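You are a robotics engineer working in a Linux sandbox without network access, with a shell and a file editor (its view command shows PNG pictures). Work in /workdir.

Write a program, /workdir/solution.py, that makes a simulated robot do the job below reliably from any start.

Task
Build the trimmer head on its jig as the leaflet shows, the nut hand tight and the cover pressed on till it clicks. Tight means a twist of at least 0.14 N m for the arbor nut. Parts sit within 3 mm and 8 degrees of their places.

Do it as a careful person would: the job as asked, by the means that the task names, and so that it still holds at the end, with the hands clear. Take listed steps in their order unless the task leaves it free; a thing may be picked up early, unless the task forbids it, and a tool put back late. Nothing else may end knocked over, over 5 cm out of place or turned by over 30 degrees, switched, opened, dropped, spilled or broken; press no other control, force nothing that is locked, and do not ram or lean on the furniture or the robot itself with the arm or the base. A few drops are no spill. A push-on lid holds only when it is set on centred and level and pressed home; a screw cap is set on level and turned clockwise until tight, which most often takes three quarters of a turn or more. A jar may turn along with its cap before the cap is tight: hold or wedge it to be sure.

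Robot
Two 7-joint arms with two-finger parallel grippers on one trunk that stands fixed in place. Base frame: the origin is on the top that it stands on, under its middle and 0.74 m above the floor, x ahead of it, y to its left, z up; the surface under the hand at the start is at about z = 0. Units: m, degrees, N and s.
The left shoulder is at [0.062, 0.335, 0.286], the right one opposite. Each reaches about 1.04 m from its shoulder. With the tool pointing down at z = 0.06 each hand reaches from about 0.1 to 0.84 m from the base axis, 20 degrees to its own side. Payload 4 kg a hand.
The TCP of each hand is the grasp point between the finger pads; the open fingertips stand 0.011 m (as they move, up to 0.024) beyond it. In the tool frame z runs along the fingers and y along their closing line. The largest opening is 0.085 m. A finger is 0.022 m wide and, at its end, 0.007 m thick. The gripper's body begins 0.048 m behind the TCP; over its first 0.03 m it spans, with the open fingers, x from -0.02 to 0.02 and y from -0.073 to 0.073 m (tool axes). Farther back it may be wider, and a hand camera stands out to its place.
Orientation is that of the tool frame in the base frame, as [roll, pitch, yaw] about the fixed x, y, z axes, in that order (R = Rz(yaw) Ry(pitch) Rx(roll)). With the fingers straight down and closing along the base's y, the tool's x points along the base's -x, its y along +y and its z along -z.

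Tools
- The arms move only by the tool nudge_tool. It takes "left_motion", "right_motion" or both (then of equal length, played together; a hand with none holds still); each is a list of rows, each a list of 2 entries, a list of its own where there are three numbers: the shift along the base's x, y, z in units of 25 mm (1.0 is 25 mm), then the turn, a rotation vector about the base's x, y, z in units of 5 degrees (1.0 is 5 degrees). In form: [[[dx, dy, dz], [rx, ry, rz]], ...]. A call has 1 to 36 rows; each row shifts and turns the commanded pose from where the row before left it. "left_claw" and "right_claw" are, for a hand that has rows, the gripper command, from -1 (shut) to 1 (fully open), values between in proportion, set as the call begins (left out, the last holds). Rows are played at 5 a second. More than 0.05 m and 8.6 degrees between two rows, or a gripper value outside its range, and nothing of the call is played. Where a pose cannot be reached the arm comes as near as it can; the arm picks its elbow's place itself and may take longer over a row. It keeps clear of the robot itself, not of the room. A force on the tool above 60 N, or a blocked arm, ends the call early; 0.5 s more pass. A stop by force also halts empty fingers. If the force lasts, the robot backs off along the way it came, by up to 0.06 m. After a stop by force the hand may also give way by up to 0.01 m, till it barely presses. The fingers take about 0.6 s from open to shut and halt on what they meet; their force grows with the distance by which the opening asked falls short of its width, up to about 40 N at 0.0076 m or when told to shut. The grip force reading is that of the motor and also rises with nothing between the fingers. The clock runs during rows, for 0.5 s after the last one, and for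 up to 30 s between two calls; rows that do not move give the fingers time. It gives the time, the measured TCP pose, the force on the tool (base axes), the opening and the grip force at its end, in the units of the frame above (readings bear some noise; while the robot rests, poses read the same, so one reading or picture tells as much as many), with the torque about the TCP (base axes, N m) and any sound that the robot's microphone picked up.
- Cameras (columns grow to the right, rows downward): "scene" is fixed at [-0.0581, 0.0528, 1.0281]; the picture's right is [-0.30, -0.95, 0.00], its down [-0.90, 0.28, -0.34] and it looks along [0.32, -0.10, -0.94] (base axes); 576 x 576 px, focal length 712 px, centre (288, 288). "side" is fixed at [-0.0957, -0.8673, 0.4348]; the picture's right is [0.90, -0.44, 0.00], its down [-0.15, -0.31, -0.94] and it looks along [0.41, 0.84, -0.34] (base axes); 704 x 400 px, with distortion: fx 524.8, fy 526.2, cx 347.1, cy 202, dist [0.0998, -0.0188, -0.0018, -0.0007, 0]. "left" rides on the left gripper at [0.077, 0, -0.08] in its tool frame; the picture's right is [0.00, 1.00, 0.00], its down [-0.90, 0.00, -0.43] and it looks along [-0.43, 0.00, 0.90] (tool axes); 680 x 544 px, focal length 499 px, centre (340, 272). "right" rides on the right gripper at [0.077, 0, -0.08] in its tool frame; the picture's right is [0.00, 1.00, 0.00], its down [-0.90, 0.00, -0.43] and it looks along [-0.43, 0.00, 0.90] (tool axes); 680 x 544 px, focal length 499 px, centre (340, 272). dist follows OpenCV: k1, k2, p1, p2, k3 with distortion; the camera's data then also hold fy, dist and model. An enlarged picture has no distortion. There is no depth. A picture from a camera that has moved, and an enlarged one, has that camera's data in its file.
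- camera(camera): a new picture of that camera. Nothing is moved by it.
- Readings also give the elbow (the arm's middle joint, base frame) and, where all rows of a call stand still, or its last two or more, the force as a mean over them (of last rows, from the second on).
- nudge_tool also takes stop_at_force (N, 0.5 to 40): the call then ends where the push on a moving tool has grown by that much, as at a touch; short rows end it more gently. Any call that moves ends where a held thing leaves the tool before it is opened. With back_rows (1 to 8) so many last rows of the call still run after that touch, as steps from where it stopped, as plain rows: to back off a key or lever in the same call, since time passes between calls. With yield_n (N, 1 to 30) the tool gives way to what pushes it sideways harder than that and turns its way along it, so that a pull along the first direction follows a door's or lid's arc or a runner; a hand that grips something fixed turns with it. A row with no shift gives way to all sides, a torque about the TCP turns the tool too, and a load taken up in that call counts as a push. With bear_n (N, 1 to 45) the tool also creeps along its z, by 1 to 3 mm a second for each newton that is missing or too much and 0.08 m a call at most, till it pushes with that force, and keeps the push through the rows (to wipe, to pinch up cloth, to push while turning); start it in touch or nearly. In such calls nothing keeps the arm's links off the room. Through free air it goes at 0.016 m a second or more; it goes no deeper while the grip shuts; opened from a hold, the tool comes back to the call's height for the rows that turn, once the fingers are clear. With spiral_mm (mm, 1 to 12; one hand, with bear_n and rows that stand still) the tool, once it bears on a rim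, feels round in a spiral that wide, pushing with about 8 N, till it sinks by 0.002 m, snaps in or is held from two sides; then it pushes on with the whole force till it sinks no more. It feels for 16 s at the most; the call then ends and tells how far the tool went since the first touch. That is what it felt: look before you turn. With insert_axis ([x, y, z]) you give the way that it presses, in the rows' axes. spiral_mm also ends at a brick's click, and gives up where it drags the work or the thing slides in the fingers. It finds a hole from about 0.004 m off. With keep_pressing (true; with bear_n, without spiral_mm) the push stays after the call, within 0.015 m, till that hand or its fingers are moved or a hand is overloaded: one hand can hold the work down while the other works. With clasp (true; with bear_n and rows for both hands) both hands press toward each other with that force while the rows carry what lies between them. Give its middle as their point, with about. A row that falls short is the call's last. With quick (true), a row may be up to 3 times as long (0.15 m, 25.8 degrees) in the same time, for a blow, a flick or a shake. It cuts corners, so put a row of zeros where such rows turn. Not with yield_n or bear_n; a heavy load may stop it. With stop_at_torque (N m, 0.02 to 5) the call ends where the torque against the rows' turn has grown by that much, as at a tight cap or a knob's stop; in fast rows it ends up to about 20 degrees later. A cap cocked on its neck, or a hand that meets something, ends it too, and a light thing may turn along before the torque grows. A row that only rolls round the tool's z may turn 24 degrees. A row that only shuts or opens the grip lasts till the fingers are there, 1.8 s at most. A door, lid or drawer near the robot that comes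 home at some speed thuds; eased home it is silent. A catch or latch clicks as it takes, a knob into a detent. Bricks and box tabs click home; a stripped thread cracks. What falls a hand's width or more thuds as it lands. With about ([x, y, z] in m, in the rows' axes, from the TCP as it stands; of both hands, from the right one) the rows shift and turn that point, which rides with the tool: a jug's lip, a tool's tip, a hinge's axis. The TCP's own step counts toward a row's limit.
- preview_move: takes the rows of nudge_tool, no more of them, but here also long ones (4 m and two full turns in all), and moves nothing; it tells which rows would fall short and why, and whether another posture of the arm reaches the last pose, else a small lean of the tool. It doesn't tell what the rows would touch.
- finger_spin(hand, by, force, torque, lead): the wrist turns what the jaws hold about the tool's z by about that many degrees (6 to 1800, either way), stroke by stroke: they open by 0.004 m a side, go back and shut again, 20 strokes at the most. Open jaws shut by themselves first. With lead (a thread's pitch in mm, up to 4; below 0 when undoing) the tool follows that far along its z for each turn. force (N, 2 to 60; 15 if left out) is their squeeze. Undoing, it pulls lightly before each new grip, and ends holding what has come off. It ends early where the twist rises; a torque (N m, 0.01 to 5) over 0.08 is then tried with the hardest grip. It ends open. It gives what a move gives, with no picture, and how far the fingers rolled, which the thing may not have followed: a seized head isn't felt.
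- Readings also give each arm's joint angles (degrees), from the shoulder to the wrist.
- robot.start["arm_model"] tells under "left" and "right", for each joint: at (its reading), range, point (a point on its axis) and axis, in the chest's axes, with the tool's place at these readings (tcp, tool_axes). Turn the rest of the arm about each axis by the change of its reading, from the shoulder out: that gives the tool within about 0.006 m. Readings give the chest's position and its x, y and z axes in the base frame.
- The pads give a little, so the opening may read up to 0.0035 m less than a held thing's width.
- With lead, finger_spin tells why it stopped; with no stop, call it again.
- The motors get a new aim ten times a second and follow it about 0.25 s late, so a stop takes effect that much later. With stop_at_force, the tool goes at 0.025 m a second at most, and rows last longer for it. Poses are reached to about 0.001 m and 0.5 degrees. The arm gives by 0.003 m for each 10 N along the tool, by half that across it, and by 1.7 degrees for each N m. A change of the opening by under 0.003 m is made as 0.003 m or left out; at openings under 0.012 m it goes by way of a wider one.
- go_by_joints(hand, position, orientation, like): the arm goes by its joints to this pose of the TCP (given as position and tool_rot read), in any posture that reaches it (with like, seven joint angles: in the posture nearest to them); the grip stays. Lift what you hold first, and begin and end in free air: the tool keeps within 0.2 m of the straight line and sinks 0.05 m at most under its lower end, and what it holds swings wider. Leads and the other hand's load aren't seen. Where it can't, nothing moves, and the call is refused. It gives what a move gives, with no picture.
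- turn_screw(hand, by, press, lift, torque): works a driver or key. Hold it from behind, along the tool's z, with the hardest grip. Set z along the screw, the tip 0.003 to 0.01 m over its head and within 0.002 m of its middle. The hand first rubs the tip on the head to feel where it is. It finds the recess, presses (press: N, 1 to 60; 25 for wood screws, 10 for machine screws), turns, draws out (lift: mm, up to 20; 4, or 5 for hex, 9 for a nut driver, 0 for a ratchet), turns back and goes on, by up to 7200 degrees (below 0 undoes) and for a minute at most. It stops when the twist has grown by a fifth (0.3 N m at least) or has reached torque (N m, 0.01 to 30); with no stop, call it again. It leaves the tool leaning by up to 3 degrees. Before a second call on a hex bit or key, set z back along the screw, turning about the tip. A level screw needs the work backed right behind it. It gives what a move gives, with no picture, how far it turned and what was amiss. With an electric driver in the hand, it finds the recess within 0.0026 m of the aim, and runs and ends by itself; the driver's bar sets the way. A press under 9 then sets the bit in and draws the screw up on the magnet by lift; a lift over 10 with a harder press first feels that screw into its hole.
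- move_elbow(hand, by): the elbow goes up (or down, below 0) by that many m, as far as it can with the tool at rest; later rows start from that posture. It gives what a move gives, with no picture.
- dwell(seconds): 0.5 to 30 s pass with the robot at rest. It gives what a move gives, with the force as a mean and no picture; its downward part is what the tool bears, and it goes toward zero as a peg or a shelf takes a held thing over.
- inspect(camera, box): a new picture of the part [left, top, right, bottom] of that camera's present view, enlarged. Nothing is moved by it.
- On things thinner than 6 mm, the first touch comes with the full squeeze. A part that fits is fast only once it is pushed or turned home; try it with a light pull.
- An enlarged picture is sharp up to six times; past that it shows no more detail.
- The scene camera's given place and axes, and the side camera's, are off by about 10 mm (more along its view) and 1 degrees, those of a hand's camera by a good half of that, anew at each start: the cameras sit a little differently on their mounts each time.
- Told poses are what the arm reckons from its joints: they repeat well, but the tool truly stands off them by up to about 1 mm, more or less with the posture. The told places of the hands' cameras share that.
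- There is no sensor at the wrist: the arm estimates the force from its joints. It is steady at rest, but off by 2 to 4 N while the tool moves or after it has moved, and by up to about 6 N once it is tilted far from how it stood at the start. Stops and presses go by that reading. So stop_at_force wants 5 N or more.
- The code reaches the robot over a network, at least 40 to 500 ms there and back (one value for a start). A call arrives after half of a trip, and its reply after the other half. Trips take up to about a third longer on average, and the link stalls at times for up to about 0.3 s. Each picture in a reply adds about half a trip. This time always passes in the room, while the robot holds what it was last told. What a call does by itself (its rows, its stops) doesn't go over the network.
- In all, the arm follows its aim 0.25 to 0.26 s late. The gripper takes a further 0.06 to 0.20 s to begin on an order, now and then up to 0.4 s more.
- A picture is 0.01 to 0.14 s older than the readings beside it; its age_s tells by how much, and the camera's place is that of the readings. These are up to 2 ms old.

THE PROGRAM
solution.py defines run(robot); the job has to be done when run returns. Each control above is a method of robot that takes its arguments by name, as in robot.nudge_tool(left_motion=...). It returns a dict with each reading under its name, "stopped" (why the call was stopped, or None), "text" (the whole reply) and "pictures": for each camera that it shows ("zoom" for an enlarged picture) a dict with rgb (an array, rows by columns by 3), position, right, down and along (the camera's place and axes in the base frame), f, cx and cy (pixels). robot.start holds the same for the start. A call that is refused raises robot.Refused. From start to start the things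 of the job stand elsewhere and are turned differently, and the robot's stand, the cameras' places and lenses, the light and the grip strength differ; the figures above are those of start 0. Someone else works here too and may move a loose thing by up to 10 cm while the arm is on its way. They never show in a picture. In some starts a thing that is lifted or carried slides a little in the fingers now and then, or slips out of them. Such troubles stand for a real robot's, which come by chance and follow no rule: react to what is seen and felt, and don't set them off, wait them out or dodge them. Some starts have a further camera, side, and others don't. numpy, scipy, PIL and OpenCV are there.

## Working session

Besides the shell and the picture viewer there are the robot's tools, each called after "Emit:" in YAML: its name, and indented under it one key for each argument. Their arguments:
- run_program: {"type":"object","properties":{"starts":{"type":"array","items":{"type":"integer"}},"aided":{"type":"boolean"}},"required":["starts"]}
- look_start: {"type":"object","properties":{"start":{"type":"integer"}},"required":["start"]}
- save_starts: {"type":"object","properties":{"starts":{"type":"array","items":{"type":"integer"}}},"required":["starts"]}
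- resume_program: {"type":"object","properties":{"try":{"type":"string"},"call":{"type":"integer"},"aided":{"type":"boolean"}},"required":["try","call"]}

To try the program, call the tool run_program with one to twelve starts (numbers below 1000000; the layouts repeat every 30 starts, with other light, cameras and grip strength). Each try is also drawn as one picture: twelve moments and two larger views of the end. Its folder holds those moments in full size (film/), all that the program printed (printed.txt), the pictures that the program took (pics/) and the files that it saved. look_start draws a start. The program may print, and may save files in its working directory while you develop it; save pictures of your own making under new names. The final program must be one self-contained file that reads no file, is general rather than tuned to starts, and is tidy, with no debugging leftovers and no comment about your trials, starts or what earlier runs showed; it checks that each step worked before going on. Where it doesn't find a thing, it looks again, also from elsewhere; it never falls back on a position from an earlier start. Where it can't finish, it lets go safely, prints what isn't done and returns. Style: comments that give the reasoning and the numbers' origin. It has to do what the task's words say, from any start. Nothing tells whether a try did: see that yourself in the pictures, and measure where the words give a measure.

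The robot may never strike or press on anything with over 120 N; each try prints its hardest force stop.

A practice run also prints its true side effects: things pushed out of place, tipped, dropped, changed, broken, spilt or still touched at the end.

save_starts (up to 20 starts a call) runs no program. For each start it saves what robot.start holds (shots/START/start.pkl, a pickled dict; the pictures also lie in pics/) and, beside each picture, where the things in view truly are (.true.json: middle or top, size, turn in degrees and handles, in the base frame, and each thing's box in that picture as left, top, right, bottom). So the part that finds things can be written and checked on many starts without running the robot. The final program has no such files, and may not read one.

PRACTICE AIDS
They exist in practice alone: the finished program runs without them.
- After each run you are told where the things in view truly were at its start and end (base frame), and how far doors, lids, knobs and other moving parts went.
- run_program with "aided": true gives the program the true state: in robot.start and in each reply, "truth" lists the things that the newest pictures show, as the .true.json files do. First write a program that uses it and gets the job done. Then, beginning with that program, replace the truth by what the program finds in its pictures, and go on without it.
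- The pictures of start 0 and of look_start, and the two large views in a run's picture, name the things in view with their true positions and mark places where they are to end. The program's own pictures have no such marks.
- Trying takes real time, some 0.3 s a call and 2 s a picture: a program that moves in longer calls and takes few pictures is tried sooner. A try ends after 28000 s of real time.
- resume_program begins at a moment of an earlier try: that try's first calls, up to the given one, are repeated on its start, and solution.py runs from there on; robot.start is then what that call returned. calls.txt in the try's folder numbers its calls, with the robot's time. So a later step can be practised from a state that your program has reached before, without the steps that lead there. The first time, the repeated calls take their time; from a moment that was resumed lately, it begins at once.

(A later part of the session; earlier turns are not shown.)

```bash
cd /workdir && cat src/30_vision.py src/35_parts.py
```

```text
# ---------------------------------------------------------------------------
# Measuring: the edges of a shape are laid on the edges in a picture.
# ---------------------------------------------------------------------------

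EDGE = 0.012    # least slope of log brightness per pixel that stands out of the grain


class View:
    """A picture and the pose of its camera (x right, y down, z along the view).

    correction leads from the camera as told to the real one; inspect(box) takes an
    enlarged picture, for as long as the camera stays where it is.
    """

    def __init__(self, picture, correction=np.eye(4), inspect=None):
        self.correction, self.inspect = correction, inspect
        self.rgb = np.asarray(picture["rgb"])
        self.f = float(picture["f"])
        # The told centre counts from the picture's corner, arrays from a pixel's middle.
        self.centre = np.array([picture["cx"], picture["cy"]], float) - 0.5
        axes = np.column_stack([picture[key] for key in ("right", "down", "along")])
        self.told = frame(1000 * np.asarray(picture["position"], float),
                          Rotation.from_matrix(axes).as_matrix())
        self.pose = self.told @ correction
        self.screens = []       # (shape, pose) of things that may hide what is measured
        self._slopes = {}

    def project(self, points, pose=None):
        local = apply(inv(self.pose if pose is None else pose), points)
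        return self.centre + self.f * local[..., :2] / np.maximum(local[..., 2:], 1.0)

    def on_level(self, pixels, z):
        """Where the rays through these pixels meet the level z."""
        flat = (np.asarray(pixels, float) - self.centre) / self.f
        rays = flat @ self.pose[:3, :2].T + self.pose[:3, 2]
        return self.pose[:3, 3] + rays * (z - self.pose[2, 3]) / np.minimum(rays[..., 2:], -1e-3)

    def pixels_per_mm(self, point):
        return self.f / max(apply(inv(self.pose), point)[2], 1.0)

    def contains(self, pixels, margin=3):
        size = np.array(self.rgb.shape[1::-1])
        return np.all((pixels >= margin) & (pixels <= size - 1 - margin), axis=-1)

    def closer(self, point, half):
        """A new, enlarged view of +-half mm around a point; past six times there is no gain."""
        size = np.array(self.rgb.shape[1::-1])
        extent = size * np.clip(2 * half * self.pixels_per_mm(point) / size.min(), 1 / 6, 1)
        corner = np.clip(self.project(point) - extent / 2, 0, size - extent)
        box = [int(round(value)) for value in (*corner, *(corner + extent))]
        view = View(self.inspect(box=box)["pictures"]["zoom"], self.correction)
        view.screens = list(self.screens)
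        return view

    def within(self, pose):
        """The same view, with all poses counted from another frame."""
        view = copy.copy(self)
        view.pose = inv(pose) @ self.pose
        view.screens = [(shape, inv(pose) @ place) for shape, place in self.screens]
        return view

    def unscreened(self, points):
        shown = np.ones(len(points), bool)
        for screen, place in self.screens:
            back = inv(place)
            shown[shown] = ~screen.hides(apply(back, points[shown]), apply(back, self.pose[:3, 3]))
        return shown

    def slopes(self, blur):
        """Products of the colour gradients. Logarithms make an edge on the black
        housing count like one on the white spool, in any light."""
        if blur not in self._slopes:
            image = cv2.GaussianBlur(np.log(self.rgb.astype(np.float32) + 25), (0, 0), blur)
            gx, gy = (cv2.Sobel(image, cv2.CV_32F, *order, scale=blur / 8)
                      for order in ((1, 0), (0, 1)))
            self._slopes[blur] = np.dstack([(gx * gx - gy * gy).mean(2), 2 * (gx * gy).mean(2)])
        return self._slopes[blur]

    def strength(self, pixels, normals, blur):
        """Edge strength at pixels (n, m, 2) for edges that run across normals (n, 2)."""
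        slopes = cv2.remap(self.slopes(blur), pixels.astype(np.float32), None, cv2.INTER_LINEAR)
        nx, ny = normals.astype(np.float32).T[:, :, None]
        return np.sqrt(np.maximum(slopes[..., 0] * (nx * nx - ny * ny)
                                  + slopes[..., 1] * 2 * nx * ny, 0))

    def outline(self, shape, pose, margin=3):
        """The shape's edge points in sight: in its own frame, as pixels, and their normals."""
        points, tangents = shape.edges_from(apply(inv(pose), self.pose[:3, 3]))
        world = apply(pose, points)
        pixels = self.project(world)
        along = self.project(apply(pose, points + 0.1 * tangents)) - pixels
        keep = self.contains(pixels, margin)
        keep &= norm(along, axis=1) > 0.02 * self.pixels_per_mm(pose[:3, 3])    # not end-on
        keep[keep] = self.unscreened(world[keep])
        return points[keep], pixels[keep], unit(along[keep][:, ::-1] * [1, -1])

    def match(self, shape, pose, reach):
        """For each edge point the best picture edge within reach pixels across it.
        Gives the points, their normals, the edges' pixels and their distance (inf: none)."""
        points, pixels, normals = self.outline(shape, pose)
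        if not len(points):
            return points, normals, pixels, np.zeros(0)
        steps = np.arange(-np.ceil(reach) - 1, np.ceil(reach) + 1.1, 0.5)
        power = self.strength(pixels[:, None] + steps[:, None] * normals[:, None], normals, 1.0)
        before, here, after = power[:, :-4], power[:, 2:-2], power[:, 4:]
        peak = (here >= power[:, 1:-3]) & (here >= power[:, 3:-1]) & (here > EDGE)
        merit = peak * here / (here + 2 * EDGE) * np.exp(-(steps[2:-2] / reach) ** 2)
        best = np.arange(len(points)), merit.argmax(1)
        bend = np.maximum(2 * here[best] - before[best] - after[best], 1e-6)
        offset = steps[2:-2][best[1]] + np.clip((after[best] - before[best]) / bend / 2, -0.6, 0.6)
        return (points, normals, pixels + offset[:, None] * normals,
                np.where(merit[best] > 0, np.abs(offset), np.inf))

    def support(self, shape, pose):
        """The share of the shape's edges in sight that the picture bears out."""
        slack = max(1.0, shape.slack * self.pixels_per_mm(pose[:3, 3]))
        distance = self.match(shape, pose, 1.5 * slack)[3]
        return np.sum(distance < slack) / max(len(distance), 40)

    def merit(self, shape, pose):
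        """How strong the edges right under the outline are; it ranks fits to one picture."""
        _, pixels, normals = self.outline(shape, pose)
        power = self.strength(pixels[:, None], normals, 1.5) if len(pixels) else np.zeros(1)
        return np.sum(power / (power + 4 * EDGE)) / max(len(power), 30)


def adjust(arrange, spread, reach):
    """Robust least squares over edge distances.

    arrange(x) lists (view, camera pose, shape, shape's pose) for the unknowns x, whose
    expected sizes are spread (0 holds one fixed). Edges are first sought within reach mm.
    """
    spread = np.asarray(spread, float)
    free = np.flatnonzero(spread)
    x = np.zeros(len(spread))
    for share in (1, 1, 0.6, 0.6, 0.35, 0.2, 0.1, 0.1):
        pairs = []
        for view, camera, shape, pose in arrange(x):
            view.pose = camera
            window = max(2.0, max(reach * share, shape.slack) * view.pixels_per_mm(pose[:3, 3]))
            points, normals, targets, distance = view.match(shape, pose, window)
            found = np.isfinite(distance)
            pairs.append((points[found], normals[found] / window, targets[found]))

        def misses(values):
            return np.concatenate([
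                np.sum((view.project(apply(pose, points), camera) - targets) * normals, axis=1)
                for (view, camera, _, pose), (points, normals, targets)
                in zip(arrange(values), pairs)])

        miss = misses(x)
        slope = np.column_stack([(misses(x + 1e-3 * np.eye(len(x))[i]) - miss) / 1e-3
                                 for i in free])
        step = np.zeros(len(free))
        for scale in (1.0, 0.5, 0.3, 0.3):
            weighted = slope.T / (1 + ((miss + slope @ step) / scale) ** 2) ** 2
            step = -np.linalg.solve(weighted @ slope + np.diag(spread[free] ** -2),
                                    weighted @ miss + x[free] / spread[free] ** 2)
        x[free] += step
    return x


def refine(views, shape, pose, spread, reach):
    """The pose that fits the views best near this one, and its support."""
    x = adjust(lambda x: [(view, view.pose, shape, varied(pose, x, shape.middle))
                          for view in views], spread, reach)
    pose = varied(pose, x, shape.middle)
    return pose, np.mean([view.support(shape, pose) for view in views])


def sweep(view, shape, poses, span, step, axes=((1, 0, 0), (0, 1, 0)), keep=3):
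    """Slide each of the poses over a grid of +-span mm along two axes; gives the best few."""
    line = np.arange(-round(span / step), round(span / step) + 1) * step
    grid = np.stack(np.meshgrid(line, line), -1).reshape(-1, 2).astype(np.float32)
    axes = np.asarray(axes, float)
    blur = max(1.0, round(1.2 * step * view.pixels_per_mm(poses[0][:3, 3])) / 2)
    found = []
    for pose in poses:
        points, pixels, normals = view.outline(shape, pose, margin=-200)
        if len(points) < 20:
            continue
        world = apply(pose, points)
        drift = np.stack([view.project(world + axis) - pixels for axis in axes], 1)
        power = view.strength(pixels[:, None].astype(np.float32)
                              + grid @ drift.astype(np.float32), normals, blur)
        score = (power / (power + 3 * EDGE)).mean(0).reshape(len(line), -1)
        peaks = np.flatnonzero(score >= cv2.dilate(score, np.ones((5, 5))))
        for i in peaks[np.argsort(-score.flat[peaks])[:keep]]:
            found.append((score.flat[i], shifted(pose, grid[i] @ axes)))
    return [pose for _, pose in sorted(found, key=lambda item: -item[0])[:keep]]


# ---------------------------------------------------------------------------
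# Bulk: the room that things take up, as functions that give a point's distance.
# ---------------------------------------------------------------------------

def drum(outer, low, high, inner=0.0):
    return lambda x, y, z: np.sqrt(beyond(np.sqrt(x * x + y * y), inner, outer) ** 2
                                   + beyond(z, low, high) ** 2)


def block(x0, x1, half_width, low, high):
    return lambda x, y, z: np.sqrt(beyond(x, x0, x1) ** 2 + beyond(y, -half_width, half_width) ** 2
                                   + beyond(z, low, high) ** 2)


def leaflet_bulk(x, y, z):
    """The board and its stand, 10 mm larger all round as the scene camera places it."""
    cos, sin, _ = toward(LEAFLET_SLOPE)
    return block(-10, 200, 220, -10, 315)(x * sin - z * cos, y, x * cos + z * sin)


def clearance(things, centres, radii):
    """The least gap between balls (centres: ..., n, 3) and things, given as (bulk, pose)."""
    least = np.full(centres.shape[:-2], np.inf)
    for bulk, pose in things:
        local = np.moveaxis(apply(inv(pose), centres), -1, 0).astype(np.float32, order="C")
        for distance in bulk:
            least = np.minimum(least, np.min(distance(*local) - radii, axis=-1))
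    return least


def hand_balls(opening, width):
    """Balls that fill the hand (tool frame) while it closes from opening to width.
    The pads' corners are balls of no size; the sizes behind them are read off pictures."""
    y, tip = opening / 2, finger_tip(width)
    finger = [(x, y + out, tip - up, 0)
              for x in (4, 11) for out in (0, 7.5) for up in (0, 9, 18, 30)]
    finger += [(7, y + 12, tip - 8, 0), (7, y + 14, tip - 20, 0), (4, y + 10, tip - 35, 9),
               (12, y + 9, tip - 45, 8), (6, y + 24, tip - 51, 9),
               (4, y / 2 + 42, -52, 13), (10, y / 2 + 11, -52, 11), (4, 58, -72, 15)]
    body = [(0, 18, -92, 34),                               # palm
            (-42, 12, -92, 22), (-42, 12, -116, 22),        # the block on its back
            (62, 25, -148, 38)]                             # the housing above the camera
    balls = [(a * x, b * y, z, r) for x, y, z, r in finger for a in SIDES for b in SIDES]
    balls += [(x, b * y, z, r) for x, y, z, r in body for b in SIDES]
    balls += [(82, 0, -90, 30), (0, 0, -120, 46)]           # camera, coupling
    balls += [(0, 0, z, 55) for z in (-165, -215, -265, -310)]
    balls = np.array(balls, float)
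    return balls[:, :3], balls[:, 3]


TABLE = ([lambda x, y, z: z], frame())
JIG_BULK = [block(-65, 65, 65, 0, 10), drum(19, 0, 45), drum(10, 0, 67)]
BOLTS = rectangle(-54, 54, 54, 12)
BOLT_BULK = [drum(6, -3, 3)]
LEAFLET_BULK = [leaflet_bulk]
TRUNK_BULK = [block(-130, 70, 45, 0, 110), block(-200, 30, 30, 0, 1000)]
ARM_BASE_BULK = [drum(50, 0, 330)]


# ---------------------------------------------------------------------------
# The parts.
# ---------------------------------------------------------------------------

@dataclass
class Grip:
    """A pair of faces to take a part by. They span the heights low to high and +-breadth."""
    width: float
    headings: range         # of the tool's x, in the part's frame
    low: float
    high: float
    breadth: float = 0.0
    offset: float = 0.0     # of their middle from the part's axis, along the closing line
    least: float = 5.0      # so much of their height the pads must cover
    fits: bool = True       # the fingers aren't in the way when the part goes in
    place: np.ndarray = field(default_factory=frame)    # the frame that all this is told in


def end_to_end(length, half_width, half_depth):
    """The grip on the two ends of a part that lies on its side."""
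    return Grip(length, range(0, 360, 180), -half_depth, half_depth, half_width,
                least=0.6 * half_depth, fits=False,
                place=frame((0, 0, length / 2), turn([90, 0, 0])))


@dataclass(eq=False)
class Kind:
    name: str
    shape: Shape
    bulk: list
    colour: Callable        # of lightness, redness and yellowness, as given by tints()
    grips: list
    seats: list             # (y, z) of its foot in the jig's frame
    entry: float            # so far above the seat it first meets the head
    base: str               # what centres it
    period: float = 0.0     # it looks the same after this turn; 0: after any
    keyed: bool = False     # it goes in only turned as the jig, or half a turn from that
    snug: float = 0.0       # the last stretch of its way in takes force
    press: float = 12.0     # N that it is pushed home with at the least
    two_ended: bool = False     # it is the same upside down
    flanks: range = range(0)    # the bearings of the sides that it can lie on
    flank_tilt: float = 90.0    # its tilt when it does

    @cached_property
    def rests(self):
        """The axes in which it stays put on a table, and how many quarter turns each is from
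        standing upright. One grasp is good for one such turn."""
        lying = [turn(self.flank_tilt * toward(flank + 90)) for flank in self.flanks]
        return (np.array([np.eye(3), *lying, turn([180, 0, 0])]),
                np.array([0] + [1] * len(lying) + [0 if self.two_ended else 2]))

    @property
    def proof(self):
        """The support that shows it is there: clutter bears out half of a small shape's
        edges by chance, but only a third of a large one's."""
        return 0.55 if self.shape.radius < 20 else 0.42


@dataclass(eq=False)
class Part:
    kind: Kind
    pose: np.ndarray


def middle_of(part):
    return apply(part.pose, part.kind.shape.middle)


def on_its_foot(pose):
    """Upright on the table, as far as a camera can tell."""
    return tilt_of(pose) < 4 and abs(pose[2, 3]) < 3


def placed(kind, pose):
    """A part in a pose, the upper of two like ends taken as its top."""
    if kind.two_ended and tilt_of(pose) > 90:
        pose = pose @ frame(2 * kind.shape.middle, turn([180, 0, 0]))
    return Part(kind, upright(*pose[:2, 3], 0, yaw_of(pose)) if on_its_foot(pose) else pose)


def steel(light, red, yellow):
    """Grey, and busy with highlights and shadows, which the table's stains aren't."""
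    contrast = cv2.morphologyEx(light, cv2.MORPH_GRADIENT, np.ones((5, 5)))
    grey = (red > -0.26) & (red < 0.1) & (yellow > -0.4) & (yellow < 0.08)
    return grey * np.clip(2 * contrast - 0.2, 0, 1)


def brass(_, red, yellow):
    return (red > -0.1) * (red < 0.5) * np.clip(4 * (yellow - np.maximum(red, 0.1)), 0, 1)


def black(light, red, yellow):
    return (light < -0.35) & (yellow < -0.12) & (abs(red + 0.12) < 0.13)


def white(light, _, yellow):
    return (light > 0) & (yellow > -0.24) & (yellow < -0.06)


def orange(_, red, yellow):
    return (red > 0.5) & (yellow > 0.1)


def purple(_, red, yellow):
    return (red > 0.05) & (yellow < -0.33)


def blue(_, red, yellow):
    return (red < -0.25) & (yellow < -0.3)


ALL_ROUND = range(0, 360, 15)
OFF_THE_SLOTS = [side + angle for side in (90, 270) for angle in range(-45, 46, 15)]

# The seats stack up from the post's top at 45: the housing's floor is 4 thick, its hub 8,
# its slots begin at 20 and its rim is at 36; the spool rides on the spring 4.7 above the floor.
HOUSING = Kind("housing", housing_shape(), [drum(52, 0, 36, 46.5), drum(52, 0, 4), drum(14, 0, 8)],
               black, [Grip(5, OFF_THE_SLOTS, 18, 36, breadth=6, offset=49.4)],
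               [(0, 45)], entry=22, base="jig", period=180, keyed=True, flanks=ALL_ROUND)
NUT = Kind("nut", nut_shape(), [drum(11, 0, 16)], steel,
           [Grip(19, range(0, 360, 60), 4, 16, breadth=5, least=4),
            Grip(21.9, range(30, 360, 60), 0, 16, fits=False), end_to_end(16, 9, 9)],
           [(0, 53)], entry=14, base="jig", period=60, two_ended=True, flanks=range(30, 360, 60))
EYELET = Kind("eyelet", eyelet_shape(), [block(-9, 9, 3.55, 0, 16)], brass,
              [Grip(7.1, range(0, 360, 180), 5, 16, breadth=8, least=3),
               Grip(18, range(90, 360, 180), 0, 16, breadth=3.3, least=2, fits=False),
               end_to_end(16, 9, 3.5)],
              [(47.8, 65), (-47.8, 65)], entry=16, base="housing", period=180, keyed=True,
              two_ended=True, flanks=range(0, 360, 90))
SPRING = Kind("spring", spring_shape(), [drum(17.2, 0, 24)], steel,
              [Grip(34.4, ALL_ROUND, 7, 24), end_to_end(24, 10, 16)],
              [(0, 49)], entry=20, base="housing", two_ended=True, flanks=ALL_ROUND)
SPOOL = Kind("spool", spool_shape(), [drum(41.2, 0, 23), drum(12, 0, 35)], white,
             [Grip(24, ALL_ROUND, 24.5, 34), Grip(82.2, ALL_ROUND, 0, 23, least=15, fits=False)],
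             [(0, 53.7)], entry=28, base="housing", flanks=ALL_ROUND)
KNOB = Kind("knob", knob_shape(), [drum(27, 0, 3), drum(22, 0, 28)], orange,
            [Grip(44, ALL_ROUND, 5, 20), Grip(54, ALL_ROUND, 0, 3, least=2.9, fits=False)],
            [(0, 76.7)], entry=13, base="spool", snug=8, press=25,
            flanks=ALL_ROUND, flank_tilt=106)       # on its flange and its crown
COVER = Kind("cover", cover_shape(), [drum(55.6, 0, 8, 23), drum(26, 0, 19.2, 23)], purple,
             [Grip(51.8, ALL_ROUND, 9.5, 19)], [(0, 76)], entry=25, base="housing", snug=3)
STEPS = [HOUSING, NUT, EYELET, EYELET, SPRING, SPOOL, KNOB, COVER]      # the leaflet's order
```

```bash
cd /workdir && cat src/40_find.py
```

```text
# ---------------------------------------------------------------------------
# Finding: colour tells where to try a shape.
# ---------------------------------------------------------------------------

def tints(view):
    """Log lightness, redness and yellowness, counted from those of the tan table top in the
    same picture, which cancels exposure and colour cast."""
    smooth = cv2.GaussianBlur(view.rgb, (0, 0), 0.8).astype(np.float32)
    r, g, b = np.log(smooth + 8).transpose(2, 0, 1)
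    planes = np.array([(r + g + b) / 3, r - g, g - b])
    table = (planes[0] > 3.9) & (abs(planes[1] - 0.14) < 0.12) & (abs(planes[2] - 0.31) < 0.11)
    usual = np.median(planes[:, table], axis=1) if table.mean() > 0.05 else (4.6, 0.14, 0.3)
    return planes - np.array(usual, np.float32)[:, None, None]


def sample(view, image, points):
    return cv2.remap(image.astype(np.float32), view.project(points).astype(np.float32), None,
                     cv2.INTER_LINEAR)


def blots(view, mask, radius, level):
    """Points on a level where the mask shows a round blot of this radius, the best first."""
    x, y = np.meshgrid(np.arange(-200, 1100, 2.0), np.arange(-800, 800, 2.0))   # the arms' reach
    grid = np.dstack([x, y, np.full_like(x, level)])
    size = int(0.75 * radius + 6)
    distance = 2 * np.hypot(*np.mgrid[-size:size + 1, -size:size + 1])
    disc, ring = distance <= radius, (distance > radius + 6) & (distance <= 2 * size)
    score = cv2.filter2D(sample(view, mask, grid), -1, disc / disc.sum() - ring / ring.sum())
    peaks = np.flatnonzero((score >= cv2.dilate(score, np.ones((size, size)))) & (score > 0.15))
    return grid.reshape(-1, 3)[peaks[np.argsort(-score.flat[peaks])[:150]]]


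def resting(shape, axes, place):
    """The pose with these axes in which the shape rests on the table, its middle over place."""
    x, y = np.asarray(place) - (axes @ shape.middle)[:2]
    return frame((x, y, -np.min(shape.hull @ axes[2])), axes)


def spins(kind, pose, step=6):
    """A pose in all the turns about its own axis that look different."""
    return [pose @ upright(0, 0, 0, yaw) for yaw in np.arange(0, kind.period or 1, step)]


def best_fit(view, shape, poses, span, spread, keep=3):
    """The best pose within span mm of any of these, and its support."""
    step = max(span / 12, 0.4)
    fits = [refine([view], shape, pose, spread, 2 * step)
            for pose in sweep(view, shape, poses, span, step, keep=keep)]
    return max(fits, key=lambda fit: view.merit(shape, fit[0]), default=(poses[0], 0.0))


def at_rest(view, kind, pose):
    """How far a part at rest may be from a guess. On its foot it can only slide and turn, but
    a camera's height over it is off by about a hundredth of their distance."""
    turns = [0, 0, 10 if kind.period else 0] if on_its_foot(pose) else [2, 2, 5]
    return [3, 3, norm((view.pose - pose)[:3, 3]) / 100, *turns]


def find_jig(view):
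    for point in blots(view, blue(*tints(view)), 68, 10)[:3]:
        poses = [upright(*point[:2], 0, yaw) for yaw in range(0, 360, 6)]
        pose, support = best_fit(view, JIG, poses, 24, [5, 5, 0, 0, 0, 4], keep=8)
        if support > 0.45:      # at this distance the arbor's fine edges are lost
            return pose
    return None


def find_leaflet(view, jig):
    """The leaflet faces the jig's front from somewhere behind it. Its printed frames look
    like its edges, so the fit must also be filled with paper."""
    poses = [jig @ upright(240, 0, 0, yaw) for yaw in range(-24, 25, 3)]
    paper = white(*tints(view))
    board = [[on_leaflet(across, up) for across in range(-205, 206, 10)]
             for up in range(5, 300, 10)]
    fits = [refine([view], LEAFLET, pose, [9, 9, 0, 0, 0, 3], 6)
            for pose in sweep(view, LEAFLET, poses, 200, 4, keep=12)]
    return max(fits, key=lambda fit: fit[1] + 2 * sample(view, paper, apply(fit[0], board)).mean(),
               default=(poses[8], 0))[0]


def identify(view, kind, guess):
    """How a part of this kind would rest close to a guess, and the support for that."""
    span, spread = max(10, kind.shape.radius / 2), at_rest(view, kind, guess)
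    if not on_its_foot(guess):
        return best_fit(view, kind.shape, [guess], 6, spread)
    pose, support = best_fit(view, kind.shape, spins(kind, guess), span, spread)
    if span > 15 and kind.period:       # so coarse a sweep finds the place but not the turn
        pose, support = best_fit(view, kind.shape, spins(kind, pose), 5, spread)
    return raised(pose, -pose[2, 3]), support * (abs(pose[2, 3]) < 3 + 2 * spread[2])


def find_tumbled(views, kind, point):
    """Fits of a part that may lie any way up near a point, the best first. One view gives
    candidates, and the other tells how far along the line of sight each one is."""
    shape, span = kind.shape, 8 + 0.6 * kind.shape.radius
    spread, step = [5, 5, 5, 10, 10, 10], span / 10
    level = [turn([0, 0, yaw]) @ axes for yaw in range(0, 360, 8)
             for axes in kind.rests[0][[0, 1, -2, -1]]]
    tilted = [pose[:3, :3] for tilt in range(14, 99 if kind.two_ended else 180, 14)
              for side in np.arange(0, 360, 14 / np.sin(np.radians(tilt)))
              for pose in spins(kind, frame(axes=turn(tilt * toward(side))),
                                15 if kind.two_ended else 180)]
    fits = []
    for (view, other), all_axes in itertools.product((views, views[::-1]), (level, tilted)):
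        poses = [frame(point - axes @ shape.middle, axes) for axes in all_axes]
        for pose in sweep(view, shape, poses, span, step, view.pose[:3, :2].T, keep=6):
            pose = refine([view], shape, pose, spread, 2 * step)[0]
            sight = unit(apply(pose, shape.middle) - view.pose[:3, 3])
            pose = max((shifted(pose, by * sight) for by in np.linspace(-1.5, 1.5, 61) * span),
                       key=partial(other.merit, shape))
            fits.append(refine(views, shape, pose, spread, step))

    def merit(pose):
        return sum(view.merit(shape, pose) for view in views)

    fits.sort(key=lambda fit: -merit(fit[0]))
    fits += [refine(views, shape, max(spins(kind, pose, 3), key=merit), spread, 1)
             for pose, _ in fits[:3]]
    return sorted(fits, key=lambda fit: -merit(fit[0]))


def find_hold(view, kind, hold):
    """The pose of a held part in a view within the tool's frame, and its support. Between the
    pads it can slide and swing about their closing line. One view hardly shows a move along the
    line of sight, so of fits that are about as good, the least changed one counts."""
    shape, swing = kind.shape, 0 if kind is SPRING else 1   # its turns fit at any tilt
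    spread = [0.7, 0.7, 1, swing, 3 * swing, 2 if kind.period else 0]
    swung = [varied(hold, np.array([0, 0, slid, 0, angle, 0]), shape.middle)
             for angle in range(-28 * swing, 28 * swing + 1, 4) for slid in range(0, 13, 2)]
    fits = [refine([view], shape, guess, spread, 1.2)
            for guess in [hold, *sweep(view, shape, swung, 4, 0.5, keep=6)]]

    def merit(fit):
        shift = np.abs(apply(fit[0], shape.middle) - apply(hold, shape.middle))
        return (view.merit(shape, fit[0]) - shift @ [0.015, 0.015, 0.005]
                - 0.003 * norm(turn_between(hold, fit[0])))
    return max(fits, key=merit)


class Bench:
    """What is known to stand where."""

    def __init__(self, shoulders):
        self.robot_bulk = [(TRUNK_BULK, frame())]
        self.robot_bulk += [(ARM_BASE_BULK, upright(*shoulder[:2])) for shoulder in shoulders]
        self.jig = self.leaflet = None
        self.loose, self.fitted = [], []
        self.table = []     # places where something stood, so that there is table between them

    def surroundings(self):
        if self.leaflet is None:
            return self.robot_bulk
        # A wall may stand anywhere behind both the leaflet and the arms' bases.
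        marks = [*apply(self.leaflet, LEAFLET_CORNERS),
                 *(pose[:3, 3] + 70 * self.jig[:3, 0] for _, pose in self.robot_bulk)]
        wall = block(apply(inv(self.jig), marks)[:, 0].max() + 30, 2000, 2000, 0, 2000)
        return self.robot_bulk + [(LEAFLET_BULK, self.leaflet), ([wall], self.jig)]

    def fixtures(self):
        things = self.surroundings() + [(part.kind.bulk, part.pose) for part in self.fitted]
        if self.jig is not None:
            things += [(JIG_BULK, self.jig), *((BOLT_BULK, self.jig @ frame(at)) for at in BOLTS)]
        return things

    def obstacles(self, but=None):
        return self.fixtures() + [(part.kind.bulk, part.pose)
                                  for part in self.loose if part is not but]

    def still_to_fit(self, kind):
        return STEPS[len(self.fitted):].count(kind)

    def free_seats(self, kind):
        seats = [self.jig @ upright(0, y, z) for y, z in kind.seats]
        return [seat for seat in seats if not any(
            part.kind is kind and apart(part.pose, seat) < 10 for part in self.fitted)]

    def in_sight(self, view, points):
        """Which points nothing hides; this also rules out the leaflet's pictures of parts."""
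        return (self.unhidden(view.pose[:3, 3], points) & view.unscreened(points)
                & view.contains(view.project(points)))

    def unhidden(self, eye, points):
        rays = (eye - points) * np.minimum(1, 400 / norm(eye - points, axis=1))[:, None]
        on_rays = points[:, None] + np.linspace(0, 1, 100)[:, None] * rays[:, None]
        return clearance(self.fixtures(), on_rays, 0) > 1

    def screens(self, but=None):
        things = [(part.kind.shape, part.pose) for part in self.fitted if part is not but]
        return things if but is JIG else things + [(JIG, self.jig)]

    def sighting(self, view, guess, expected):
        """Try a guess at a part; gives by how much its support suffices, and the part. Half
        hidden things can mimic others, so what isn't expected there is looked at closely."""
        kind, half = guess.kind, 1.5 * guess.kind.shape.radius + 10
        if view.pixels_per_mm(middle_of(guess)) < 1:
            # From so far a hint will do: a hand looks again before it grips.
            pose, support = identify(view.closer(middle_of(guess), half), kind, guess.pose)
            return support - kind.proof + 0.08, Part(kind, pose)
        pose, support = identify(view, kind, guess.pose)
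        if kind.proof - 0.12 < support < (kind.proof if expected else np.inf):
            pose, support = identify(view.closer(apply(pose, kind.shape.middle), half), kind, pose)
        return support - kind.proof - (0 if expected else 0.12), Part(kind, pose)

    def scan(self, view, target=None):
        """Note the loose parts in a view, and give them. Each is sought as it was last seen,
        then upright wherever its colour shows."""
        view.screens += self.screens()
        found = []

        def missing(kind):
            return self.still_to_fit(kind) - sum(part.kind is kind for part in found)

        def vacant(point):
            return all(norm(middle_of(part) - point) > part.kind.shape.radius + 3 for part in found)

        def accept(sightings, expected):
            for surplus, part in sorted(sightings, key=lambda sighting: -sighting[0]):
                if surplus > 0 and missing(part.kind) and (expected or vacant(middle_of(part))):
                    found.append(part)

        # What has tumbled is known from close looks, which a glance in passing can't improve.
        found += [part for part in self.loose if not on_its_foot(part.pose) and part is not target]
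        accept([self.sighting(view, part, expected=True) for part in self.loose if part is target
                or part not in found and self.in_sight(view, middle_of(part)[None])], expected=True)
        planes, sightings = tints(view), []
        for kind in filter(missing, dict.fromkeys(STEPS)):
            shape, wanted = kind.shape, missing(kind)
            points = blots(view, kind.colour(*planes), shape.radius, shape.height / 2)
            points = filter(vacant, points[self.in_sight(view, points + shape.middle)])
            for x, y, _ in itertools.islice(points, wanted + 3):
                if clearance(self.fixtures(), np.array([[x, y, 5]]), 0) > 2:
                    sightings.append(self.sighting(view, Part(kind, upright(x, y)), expected=False))
                    wanted -= sightings[-1][0] > 0.2
                if not wanted:
                    break
        accept(sightings, expected=False)
        self.note(found)
        return found

    def unexplained(self, view, kind):
        """Where a kind's colour shows, less the edges of known things and those of like colour."""
        mask = kind.colour(*tints(view)).astype(np.float32)
        known = [(part.kind.shape, part.pose) for part in self.loose + self.fitted]
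        for shape, pose in [(JIG, self.jig), *known] if kind.colour is steel else ():
            radius = int(3 * view.pixels_per_mm(pose[:3, 3]) + 2)
            for pixel in view.outline(shape, pose)[1].round().astype(int).tolist():
                cv2.circle(mask, pixel, radius, 0, cv2.FILLED)
        alike = [apply(part.pose, part.kind.shape.hull) for part in self.loose + self.fitted
                 if part.kind.colour is kind.colour]
        alike += [apply(self.jig, at) + rectangle(-7, 7, 7, 0) for at in BOLTS]
        alike += [apply(self.jig, LABEL)] if kind.colour is steel else []
        for points in alike:
            cv2.fillConvexPoly(mask, cv2.convexHull(view.project(points).astype(np.int32)), 0)
        return mask

    def traces(self, view, kind):
        """Places, on the table or on anything, where a part of this kind may lie. Far from the
        work there may be other things, so only what can roll is sought there."""
        radius = kind.shape.radius
        for point in blots(view, self.unexplained(view, kind), radius, 10):
            back = unit(view.pose[:3, 3] - point)
            ray = point + np.arange(400, -40, -2.0)[:, None] * back
            hit = np.argmax(clearance([TABLE, *self.obstacles()], ray[:, None], 0) <= 0)
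            if (clearance(self.surroundings(), ray[:hit + 1], 0) > 0
                    and view.unscreened(ray[hit] + 40 * back + rectangle(-8, 8, 8, 0)).all()
                    and self.off_table(point) < (100 if kind.period else 300)):
                yield ray[hit] + back * kind.shape.height / 3

    def off_table(self, point):
        """How far a point is outside of the part of the table that is known to be there."""
        outline = cv2.convexHull(np.array(self.table, np.float32)[:, :2].copy())
        return -cv2.pointPolygonTest(outline, (float(point[0]), float(point[1])), True)

    def could_rest(self, part):
        """It neither floats, nor is sunk in the table, nor is its twin seen again."""
        hull = apply(part.pose, part.kind.shape.hull)
        return (hull[:, 2].min() > -4 and clearance([TABLE, *self.obstacles()], hull, 0) < 6
                and all(norm(middle_of(part) - middle_of(other)) > 6
                        for other in self.loose + self.fitted if other.kind is part.kind))

    def note(self, found):
        """New sightings replace the nearest earlier ones of their kind."""
        earlier = self.loose
        for part in found:
            same = [other for other in earlier if other.kind is part.kind]
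            count = len(same) + sum(other.kind is part.kind for other in found)
            if same:
                nearest = min(same, key=lambda other: apart(other.pose, part.pose))
                if count > self.still_to_fit(part.kind) or apart(nearest.pose, part.pose) < 25:
                    earlier.remove(nearest)
        self.loose = earlier + found
```

```bash
cd /workdir && cat src/50_arm.py src/60_plan.py
```

```text
# ---------------------------------------------------------------------------
# One arm with its gripper and camera.
# ---------------------------------------------------------------------------

OPEN = 85.0
WRIST = 309.5                       # from the TCP back to the wrist joint (arm_model)
UPPER_ARM, FOREARM = 421.0, 314.0   # arm_model
DOWN = np.diag([1.0, -1.0, -1.0])


class Setback(Exception):
    """A step didn't work; the text says what was seen or felt."""


def tool_pose(point, heading, lean=0.0):
    """Fingers down, the camera on the side of heading; lean tips the fingers toward it."""
    return frame(point, turn([0, 0, heading]) @ turn([0, -lean, 0]) @ DOWN)


def backed(pose, by):
    return shifted(pose, -by * pose[:3, 2])


def swing_and_heading(pose):
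    """A tool pose as a heading and then a swing (rotation vector) off the vertical."""
    swing = unit(np.cross([0, 0, -1.0], pose[:3, 2])) * (180 - tilt_of(pose))
    return swing, bearing(turn(-swing) @ pose[:3, 0])


class Arm:
    def __init__(self, robot, name):
        self.robot, self.name = robot, name
        start = robot.start
        self.shoulder = 1000 * (np.array(start["chest position"])
                                + start["arm_model"][name]["point"][1])
        self.heard = ""                 # sounds since this was last emptied
        self.take(start)
        self.mount = inv(self.pose) @ View(start["pictures"][name]).told
        self.correction = np.eye(4)

    def take(self, reply):
        def reading(key):
            return np.array(reply[f"{self.name}_{key}"], float)

        self.reply = reply
        self.pose = frame(1000 * reading("position"),
                          Rotation.from_euler("xyz", reading("tool_rot"), True).as_matrix())
        self.opening = 1000 * reading("grip_width")
        self.force = reading("contact_force")
        self.heard += str(reply.get("heard") or "")

    def strain(self, pose):
        """How awkward a tool pose is: 0 if easy, 10 to 30 near a limit, inf if out of reach."""
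        wrist = pose[:3, 3] - WRIST * pose[:3, 2]
        span, twist = norm(wrist - self.shoulder), abs(self.twist(pose))
        if not 252 < span < 724 or twist > 160:     # the elbow bends by 2 to 145 degrees
            return np.inf
        along = (wrist - self.shoulder) / span
        foot = (span ** 2 + UPPER_ARM ** 2 - FOREARM ** 2) / (2 * span)
        elbow = (self.shoulder + foot * along
                 + np.sqrt(UPPER_ARM ** 2 - foot ** 2) * unit([0, 0, 1] - along[2] * along))
        if unit(wrist - elbow) @ pose[:3, 2] < np.cos(np.radians(112)):     # the wrist: by 117
            return np.inf
        from_other_arm = norm((wrist - self.shoulder * [1, -1, 1])[:2])
        return (beyond(span, 340, 670) / 4 + beyond(from_other_arm, 240, np.inf) / 4
                + beyond(twist, 0, 100) / 6 + twist / 100)

    def outward(self, pose):
        """The heading at which the last joint is near the middle of its range."""
        return bearing(pose[:3, 3] - WRIST * pose[:3, 2] - self.shoulder)

    def twist(self, pose):
        return wrap(swing_and_heading(pose)[1] - self.outward(pose))

    def route(self, poses, step=45.0, angle=8.0):
        """The way from the tool through these poses, cut into rows. The hand turns the way
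        round that keeps the last joint off its ends."""
        way = [self.pose]
        for goal in poses:
            start = way[-1]
            (swing0, heading0), (swing1, _) = swing_and_heading(start), swing_and_heading(goal)
            spin = (self.twist(goal) - self.twist(start)
                    + wrap(self.outward(goal) - self.outward(start)))
            shift = goal[:3, 3] - start[:3, 3]
            count = 1 + int(max(norm(shift) / step, (abs(spin) + norm(swing1 - swing0)) / angle))
            for share in np.arange(1, count + 1) / count:
                axes = (turn(swing0 + share * (swing1 - swing0))
                        @ turn([0, 0, heading0 + share * spin]) @ DOWN)
                way.append(frame(start[:3, 3] + share * shift, axes))
        return way

    def rows(self, way):
        return {f"{self.name}_motion": [[((b[:3, 3] - a[:3, 3]) / 25).tolist(),
                                         (turn_between(a, b) / 5).tolist()]
                                        for a, b in zip(way, way[1:])]}

    def can_follow(self, poses):
        step = 60.0
        while len(way := self.route(poses, step, step / 3)) > 37:
            step *= 1.3
        try:
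            return "fall short" not in self.robot.preview_move(**self.rows(way))["text"]
        except self.robot.Refused:
            return False

    def play(self, way, **options):
        """Play a way, 36 rows a call. True if it was neither stopped nor out of reach."""
        for first in range(0, len(way) - 1, 36):
            leg = way[first:first + 37]
            self.take(self.robot.nudge_tool(**self.rows(leg), **options))
            if "left the tool" in (self.reply["stopped"] or ""):
                raise Setback(f"the part has slipped from the {self.name} hand")
            if self.reply["stopped"] or "out of reach" in self.reply["text"]:
                return False
        return True

    def move(self, *poses, step=45.0, **options):
        if not self.play(self.route(poses, step), **options):
            raise Setback(f"the {self.name} arm didn't get there: "
                          f"{self.reply['stopped'] or 'out of reach'}")

    def settle(self, pose, within):
        """Aims are taken in whole millimetres, so go again where the first comes out badly."""
        for _ in range(3):
            if (np.abs(pose[:3, 3] - self.pose[:3, 3]).max() > within
                    or norm(turn_between(pose, self.pose)) > 0.7):
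                self.move(pose, step=10)

    def feel(self, pose, force, step):
        """Go toward a pose in short rows; True if something stopped the tool on the way."""
        return not self.play(self.route([pose], step), stop_at_force=force)

    def stay(self, rows, **options):
        return self.play([self.pose] * (rows + 1), **options)

    def unwind(self):
        """Leave a posture with the shoulder turned about, in which its joint soon meets its end.
        With the upper arm upright, that takes no sweep of the elbow or the hand."""
        if abs(self.reply[f"{self.name}_joint angles"][0]) > 70:
            here = self.pose
            self.move(tool_pose(self.shoulder + [FOREARM, 0, UPPER_ARM - WRIST], 0))
            self.take(self.robot.go_by_joints(
                hand=self.name, position=self.reply[f"{self.name}_position"],
                orientation=self.reply[f"{self.name}_tool_rot"], like=[0, 0, 0, 90, 0, 90, 0]))
            self.move(here)

    def claw(self, opening):
        return {f"{self.name}_claw": float(np.clip(2 * opening / OPEN - 1, -1, 1))}

    def set_jaws(self, opening):
        self.stay(4, **self.claw(opening))      # up to 0.6 s to begin and 0.6 s to travel

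    def view_of(self, picture):
        view = View(picture, self.correction, partial(self.robot.inspect, camera=self.name))
        view.pose = self.pose @ self.mount @ self.correction
        view.screens = [(fingers_shape(self.opening), self.pose)]
        return view

    def look(self):
        return self.view_of(self.robot.camera(camera=self.name)["pictures"][self.name])

    def look_at(self, point, half):
        """An enlargement of +-half mm around a point. To aim it takes the lens's data only."""
        return self.view_of(self.robot.start["pictures"][self.name]).closer(point, half)


# ---------------------------------------------------------------------------
# Planning grasps and ways.
# ---------------------------------------------------------------------------

STAND_OFF = 90.0    # from this far back along the fingers the camera sees a part's neighbours
MOST_LEAN = 64.0    # beyond this the palm comes near the table
LEAST_ROOM = 0.9    # for the fingers; the arm finds its aim to about that


@dataclass
class Grasp:
    cost: float
    arm: Arm
    part: Part
    grip: Grip
    opening: float
    hold: np.ndarray    # the part's pose in the tool's frame
    fits: bool          # it can be fitted as it is held

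    def tool_for(self, pose):
        return pose @ inv(self.hold)


def turns_left(kind, axes, centres, radii):
    """For each rest of a kind, the turns still needed once it is set down so, with a fraction
    added for awkwardness; 9 if the hand (axes and balls in the part's frame) can't do that.
    The fingers may meet the table first: a part stays as it is when let go 3 mm above it."""
    ups, turns = kind.rests[0][:, 2], kind.rests[1]
    fall = np.min(kind.shape.hull @ ups.T, 0) - np.min(centres @ ups.T - radii[:, None], axis=-2)
    steep = -ups @ axes[:, 2] > np.cos(np.radians(MOST_LEAN))
    return np.where(steep & (fall < 3), turns + abs(ups @ axes[:, 1]) / 5 + fall.clip(0) / 60, 9)


def best_bite(part, grip, heading, lean, others):
    """How deep, how far off their middle and how wide open the pads best take a part from
    one direction: (cost, the tool's pose in the part's frame, opening, fits)."""
    axes, height = tool_pose((0, 0, 0), heading, lean)[:3, :3], grip.high - grip.low
    depth, shift = (a.ravel() for a in np.meshgrid(
        height / 2 - np.arange(min(height // 2 - 9, 0), height), [0, -3, 3, -6, 6, -9, 9]))
    face = np.array([aside * toward(heading) + [0, 0, up]
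                     for aside in np.linspace(-grip.breadth, grip.breadth, 5)
                     for up in np.linspace(-0.48 * height, 0.48 * height, 20)]) @ axes
    # The outermost 2 mm of a pad count only in part, since the aim may be off by that.
    inside = np.minimum(11.5 - abs(face[:, 0] - shift[:, None]), depth[:, None] - face[:, 2])
    covered = height * np.clip(inside / 2, 0, 1).mean(1)
    depth, shift, covered = (a[covered >= grip.least] for a in (depth, shift, covered))
    origins = apply(grip.place, [0, 0, grip.low + height / 2] + grip.offset * axes[:, 1]
                    + np.outer(depth - finger_tip(grip.width), axes[:, 2])
                    + np.outer(shift, axes[:, 0]))
    axes = grip.place[:3, :3] @ axes
    x, y, z = np.moveaxis((part.kind.shape.hull - origins[:, None]) @ axes, -1, 0)
    in_line = (abs(x) < 12) & (z < finger_tip(grip.width) + 1)     # nothing there may be wider
    fits, bites = (grip.fits and lean == 0) & (shift == 0) & (depth <= height / 2), []
    for gap in (8, 4, 2) if len(origins) else ():
        opening = min(grip.width + 2 * gap, OPEN)
        centres, radii = hand_balls(opening, grip.width)
        local = origins[:, None] + centres @ axes.T
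        world = apply(part.pose, local)
        free = clearance([TABLE, (part.kind.bulk, part.pose), *others], world, radii) > LEAST_ROOM
        free &= ~np.any(in_line & between(abs(y), grip.width / 2 + 1.5, opening / 2 + 9), axis=1)
        room = clearance(others, world + [0, 0, 5], radii)      # beside the fingers, not below
        turns = turns_left(part.kind, axes, local, radii).min(1)
        cost = (2 * beyond(covered, min(height, 12), 99) + beyond(depth, 8, 99) / 2 + abs(shift) / 2
                + 32 / gap + 4 * beyond(room, 7, np.inf) + np.where(fits, 0, 100 + 100 * turns))
        if free.any():
            i = np.where(free, cost, np.inf).argmin()
            bites.append((cost[i], frame(origins[i], axes), opening, fits[i]))
    return min(bites, key=lambda bite: bite[0], default=None)


def grasps(bench, arms, part, to_fit):
    """The ways to take a part that are in reach and touch nothing else: either those in which
    it can be fitted, or the others."""
    others, found = bench.obstacles(but=part), []
    for grip, lean in itertools.product(part.kind.grips, [0] if to_fit else ALL_ROUND):
        for heading in grip.headings:
            direction = part.pose @ grip.place @ tool_pose((0, 0, 0), heading, lean)
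            tilt, slope = 180 - tilt_of(direction), abs(direction[2, 1])
            bite = tilt < MOST_LEAN and slope < 0.75 and best_bite(part, grip, heading, lean, others)
            if not bite or bite[3] != to_fit:
                continue
            cost, tool, opening, _ = bite
            if room_to_take(bench.obstacles(), part.pose @ tool, opening, grip.width) < LEAST_ROOM:
                continue
            eye = (part.pose @ tool @ arms[0].mount)[:3, 3]
            cost += tilt / 3 + 40 * slope + 15 * (not bench.unhidden(eye, middle_of(part)[None]))
            for arm in arms:
                strain = max(arm.strain(backed(part.pose @ tool, by)) for by in (0, STAND_OFF))
                if np.isfinite(strain):
                    found.append(Grasp(cost + strain, arm, part, grip, opening, inv(tool), to_fit))
    return found


def room_to_take(others, tool, opening, width):
    """The least room that the open hand has on its way in."""
    way_in = [backed(tool, by) for by in np.arange(0, STAND_OFF + 1, 5)]
    return room_along(others, way_in, hand_balls(opening, width)).min()


def carried_over(bench, grasp, seen):
    """The same grasp for a new sighting of its part, if that has hardly moved."""
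    kind, old = seen.kind, grasp.part
    shift, spin = middle_of(seen) - middle_of(old), turn_between(old.pose, seen.pose)
    if on_its_foot(old.pose) and on_its_foot(seen.pose):
        spin = [0, 0, wrap(spin[2], kind.period) if kind.period else 0]
    pose = varied(old.pose, np.append(shift, spin), kind.shape.middle)
    before, now = (room_to_take(bench.obstacles(but=seen), grasp.tool_for(place), grasp.opening,
                                grasp.grip.width) for place in (old.pose, pose))
    if norm(shift) > 12 or norm(spin) > 12 or now < min(5, before - 1.5) or before == 0:
        return None
    seen.pose = pose
    return replace(grasp, part=seen)


def load_balls(grasp):
    """The hand's balls together with the outline of the part that it holds."""
    centres, radii = hand_balls(grasp.grip.width, grasp.grip.width)
    hull = apply(grasp.hold, grasp.part.kind.shape.hull)
    return np.vstack([centres, hull]), np.append(radii, np.zeros(len(hull)))


def room_along(things, poses, balls):
    return clearance(things, np.array([apply(pose, balls[0]) for pose in poses]), balls[1])


def at_height(pose, z):
    return raised(pose, max(0.0, z - pose[2, 3]))


def clear_ways(bench, arm, goal, balls, low_first=False):
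    """Ways to a pose on which the balls pass everything by 12 mm, the lowest first: the less
    a part is lifted, the less harm is done if it slips."""
    things, start = bench.obstacles() + [TABLE], arm.pose
    rooms, ways = room_along(things, [start, goal], balls), []
    if rooms[1] < 3:
        return
    if low_first:
        back = unit((start[:3, 3] - goal[:3, 3]) * [1, 1, 0])
        for short in range(50, int(min(apart(start, goal), 220)), 25):
            beside = shifted(goal, short * back)
            ways.append([raised(beside, start[2, 3] - goal[2, 3]), beside, goal])
    else:
        ways.append([goal])
    top = max(start[2, 3], goal[2, 3])
    for z in sorted([top, top + 40, 220, 330]):     # over the trunk, over the leaflet
        if min(start[2, 3], goal[2, 3]) <= z <= max(top, 330):
            ways.append([at_height(start, z), at_height(goal, z), goal])
    ways.append([backed(start, 70), backed(goal, 30), goal])
    for z in (160, 330):    # by way of the open room before the trunk
        via = tool_pose((380, 0, z), arm.outward(upright(380, 0)))
        ways.append([at_height(start, z), via, at_height(goal, z), goal])
        ways.append([via, goal])
    for way in ways:
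        poses = arm.route(way, step=15)
        # Near the ends there is only as much room as the ends have.
        margins = [min(12, *(room - 1 + norm((pose - end)[:3, 3]) / 10
                             for room, end in zip(rooms, (start, goal)))) for pose in poses]
        if np.all(room_along(things, poses, balls) >= margins):
            yield way


def parking_spots(bench, grasp):
    """Poses on open table in which the held part can be set down, as near to upright as the
    grasp allows, and is easy to take again; the best first."""
    kind, arm, tool = grasp.part.kind, grasp.arm, inv(grasp.hold)
    centres, radii = balls = hand_balls(grasp.grip.width + 10, grasp.grip.width)
    turns = turns_left(kind, tool[:3, :3], apply(tool, centres), radii - 2)     # the arm gives
    axes = kind.rests[0][turns.argmin()]
    (x0, y0, _), (x1, y1, _) = np.min(bench.table, 0), np.max(bench.table, 0)
    things, spots = bench.obstacles(), []
    for x, y in itertools.product(np.arange(x0, x1, 30.0), np.arange(y0, y1, 30.0)):
        room = clearance(things, np.array([[x, y, 10], [x, y, 60]]), kind.shape.radius)
        strain = arm.strain(tool_pose((x, y, 40), arm.outward(upright(x, y))))
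        if room < 15 or strain > 15 or bench.off_table((x, y)) > 0:
            continue
        for yaw in range(0, 360, 30):
            pose = resting(kind.shape, turn([0, 0, yaw]) @ axes, (x, y))
            tool = grasp.tool_for(pose)
            cost = (2 * strain + beyond(room, 60, np.inf) + apart(tool, arm.pose) / 20
                    + max(arm.strain(tool), arm.strain(backed(tool, STAND_OFF)))
                    + norm(turn_between(arm.pose, tool)) / 15)
            if np.isfinite(cost):
                spots.append((cost, pose))
    for _, pose in sorted(spots, key=lambda spot: spot[0]):
        way_out = [backed(grasp.tool_for(pose), by) for by in (0, 30, 60)]
        if room_along(things, way_out, balls).min() > 12 and (turns.min() > 0.5 or any(
                next_grasp.cost < 30 for next_grasp in grasps(bench, [arm], placed(kind, pose), True))):
            yield pose
```

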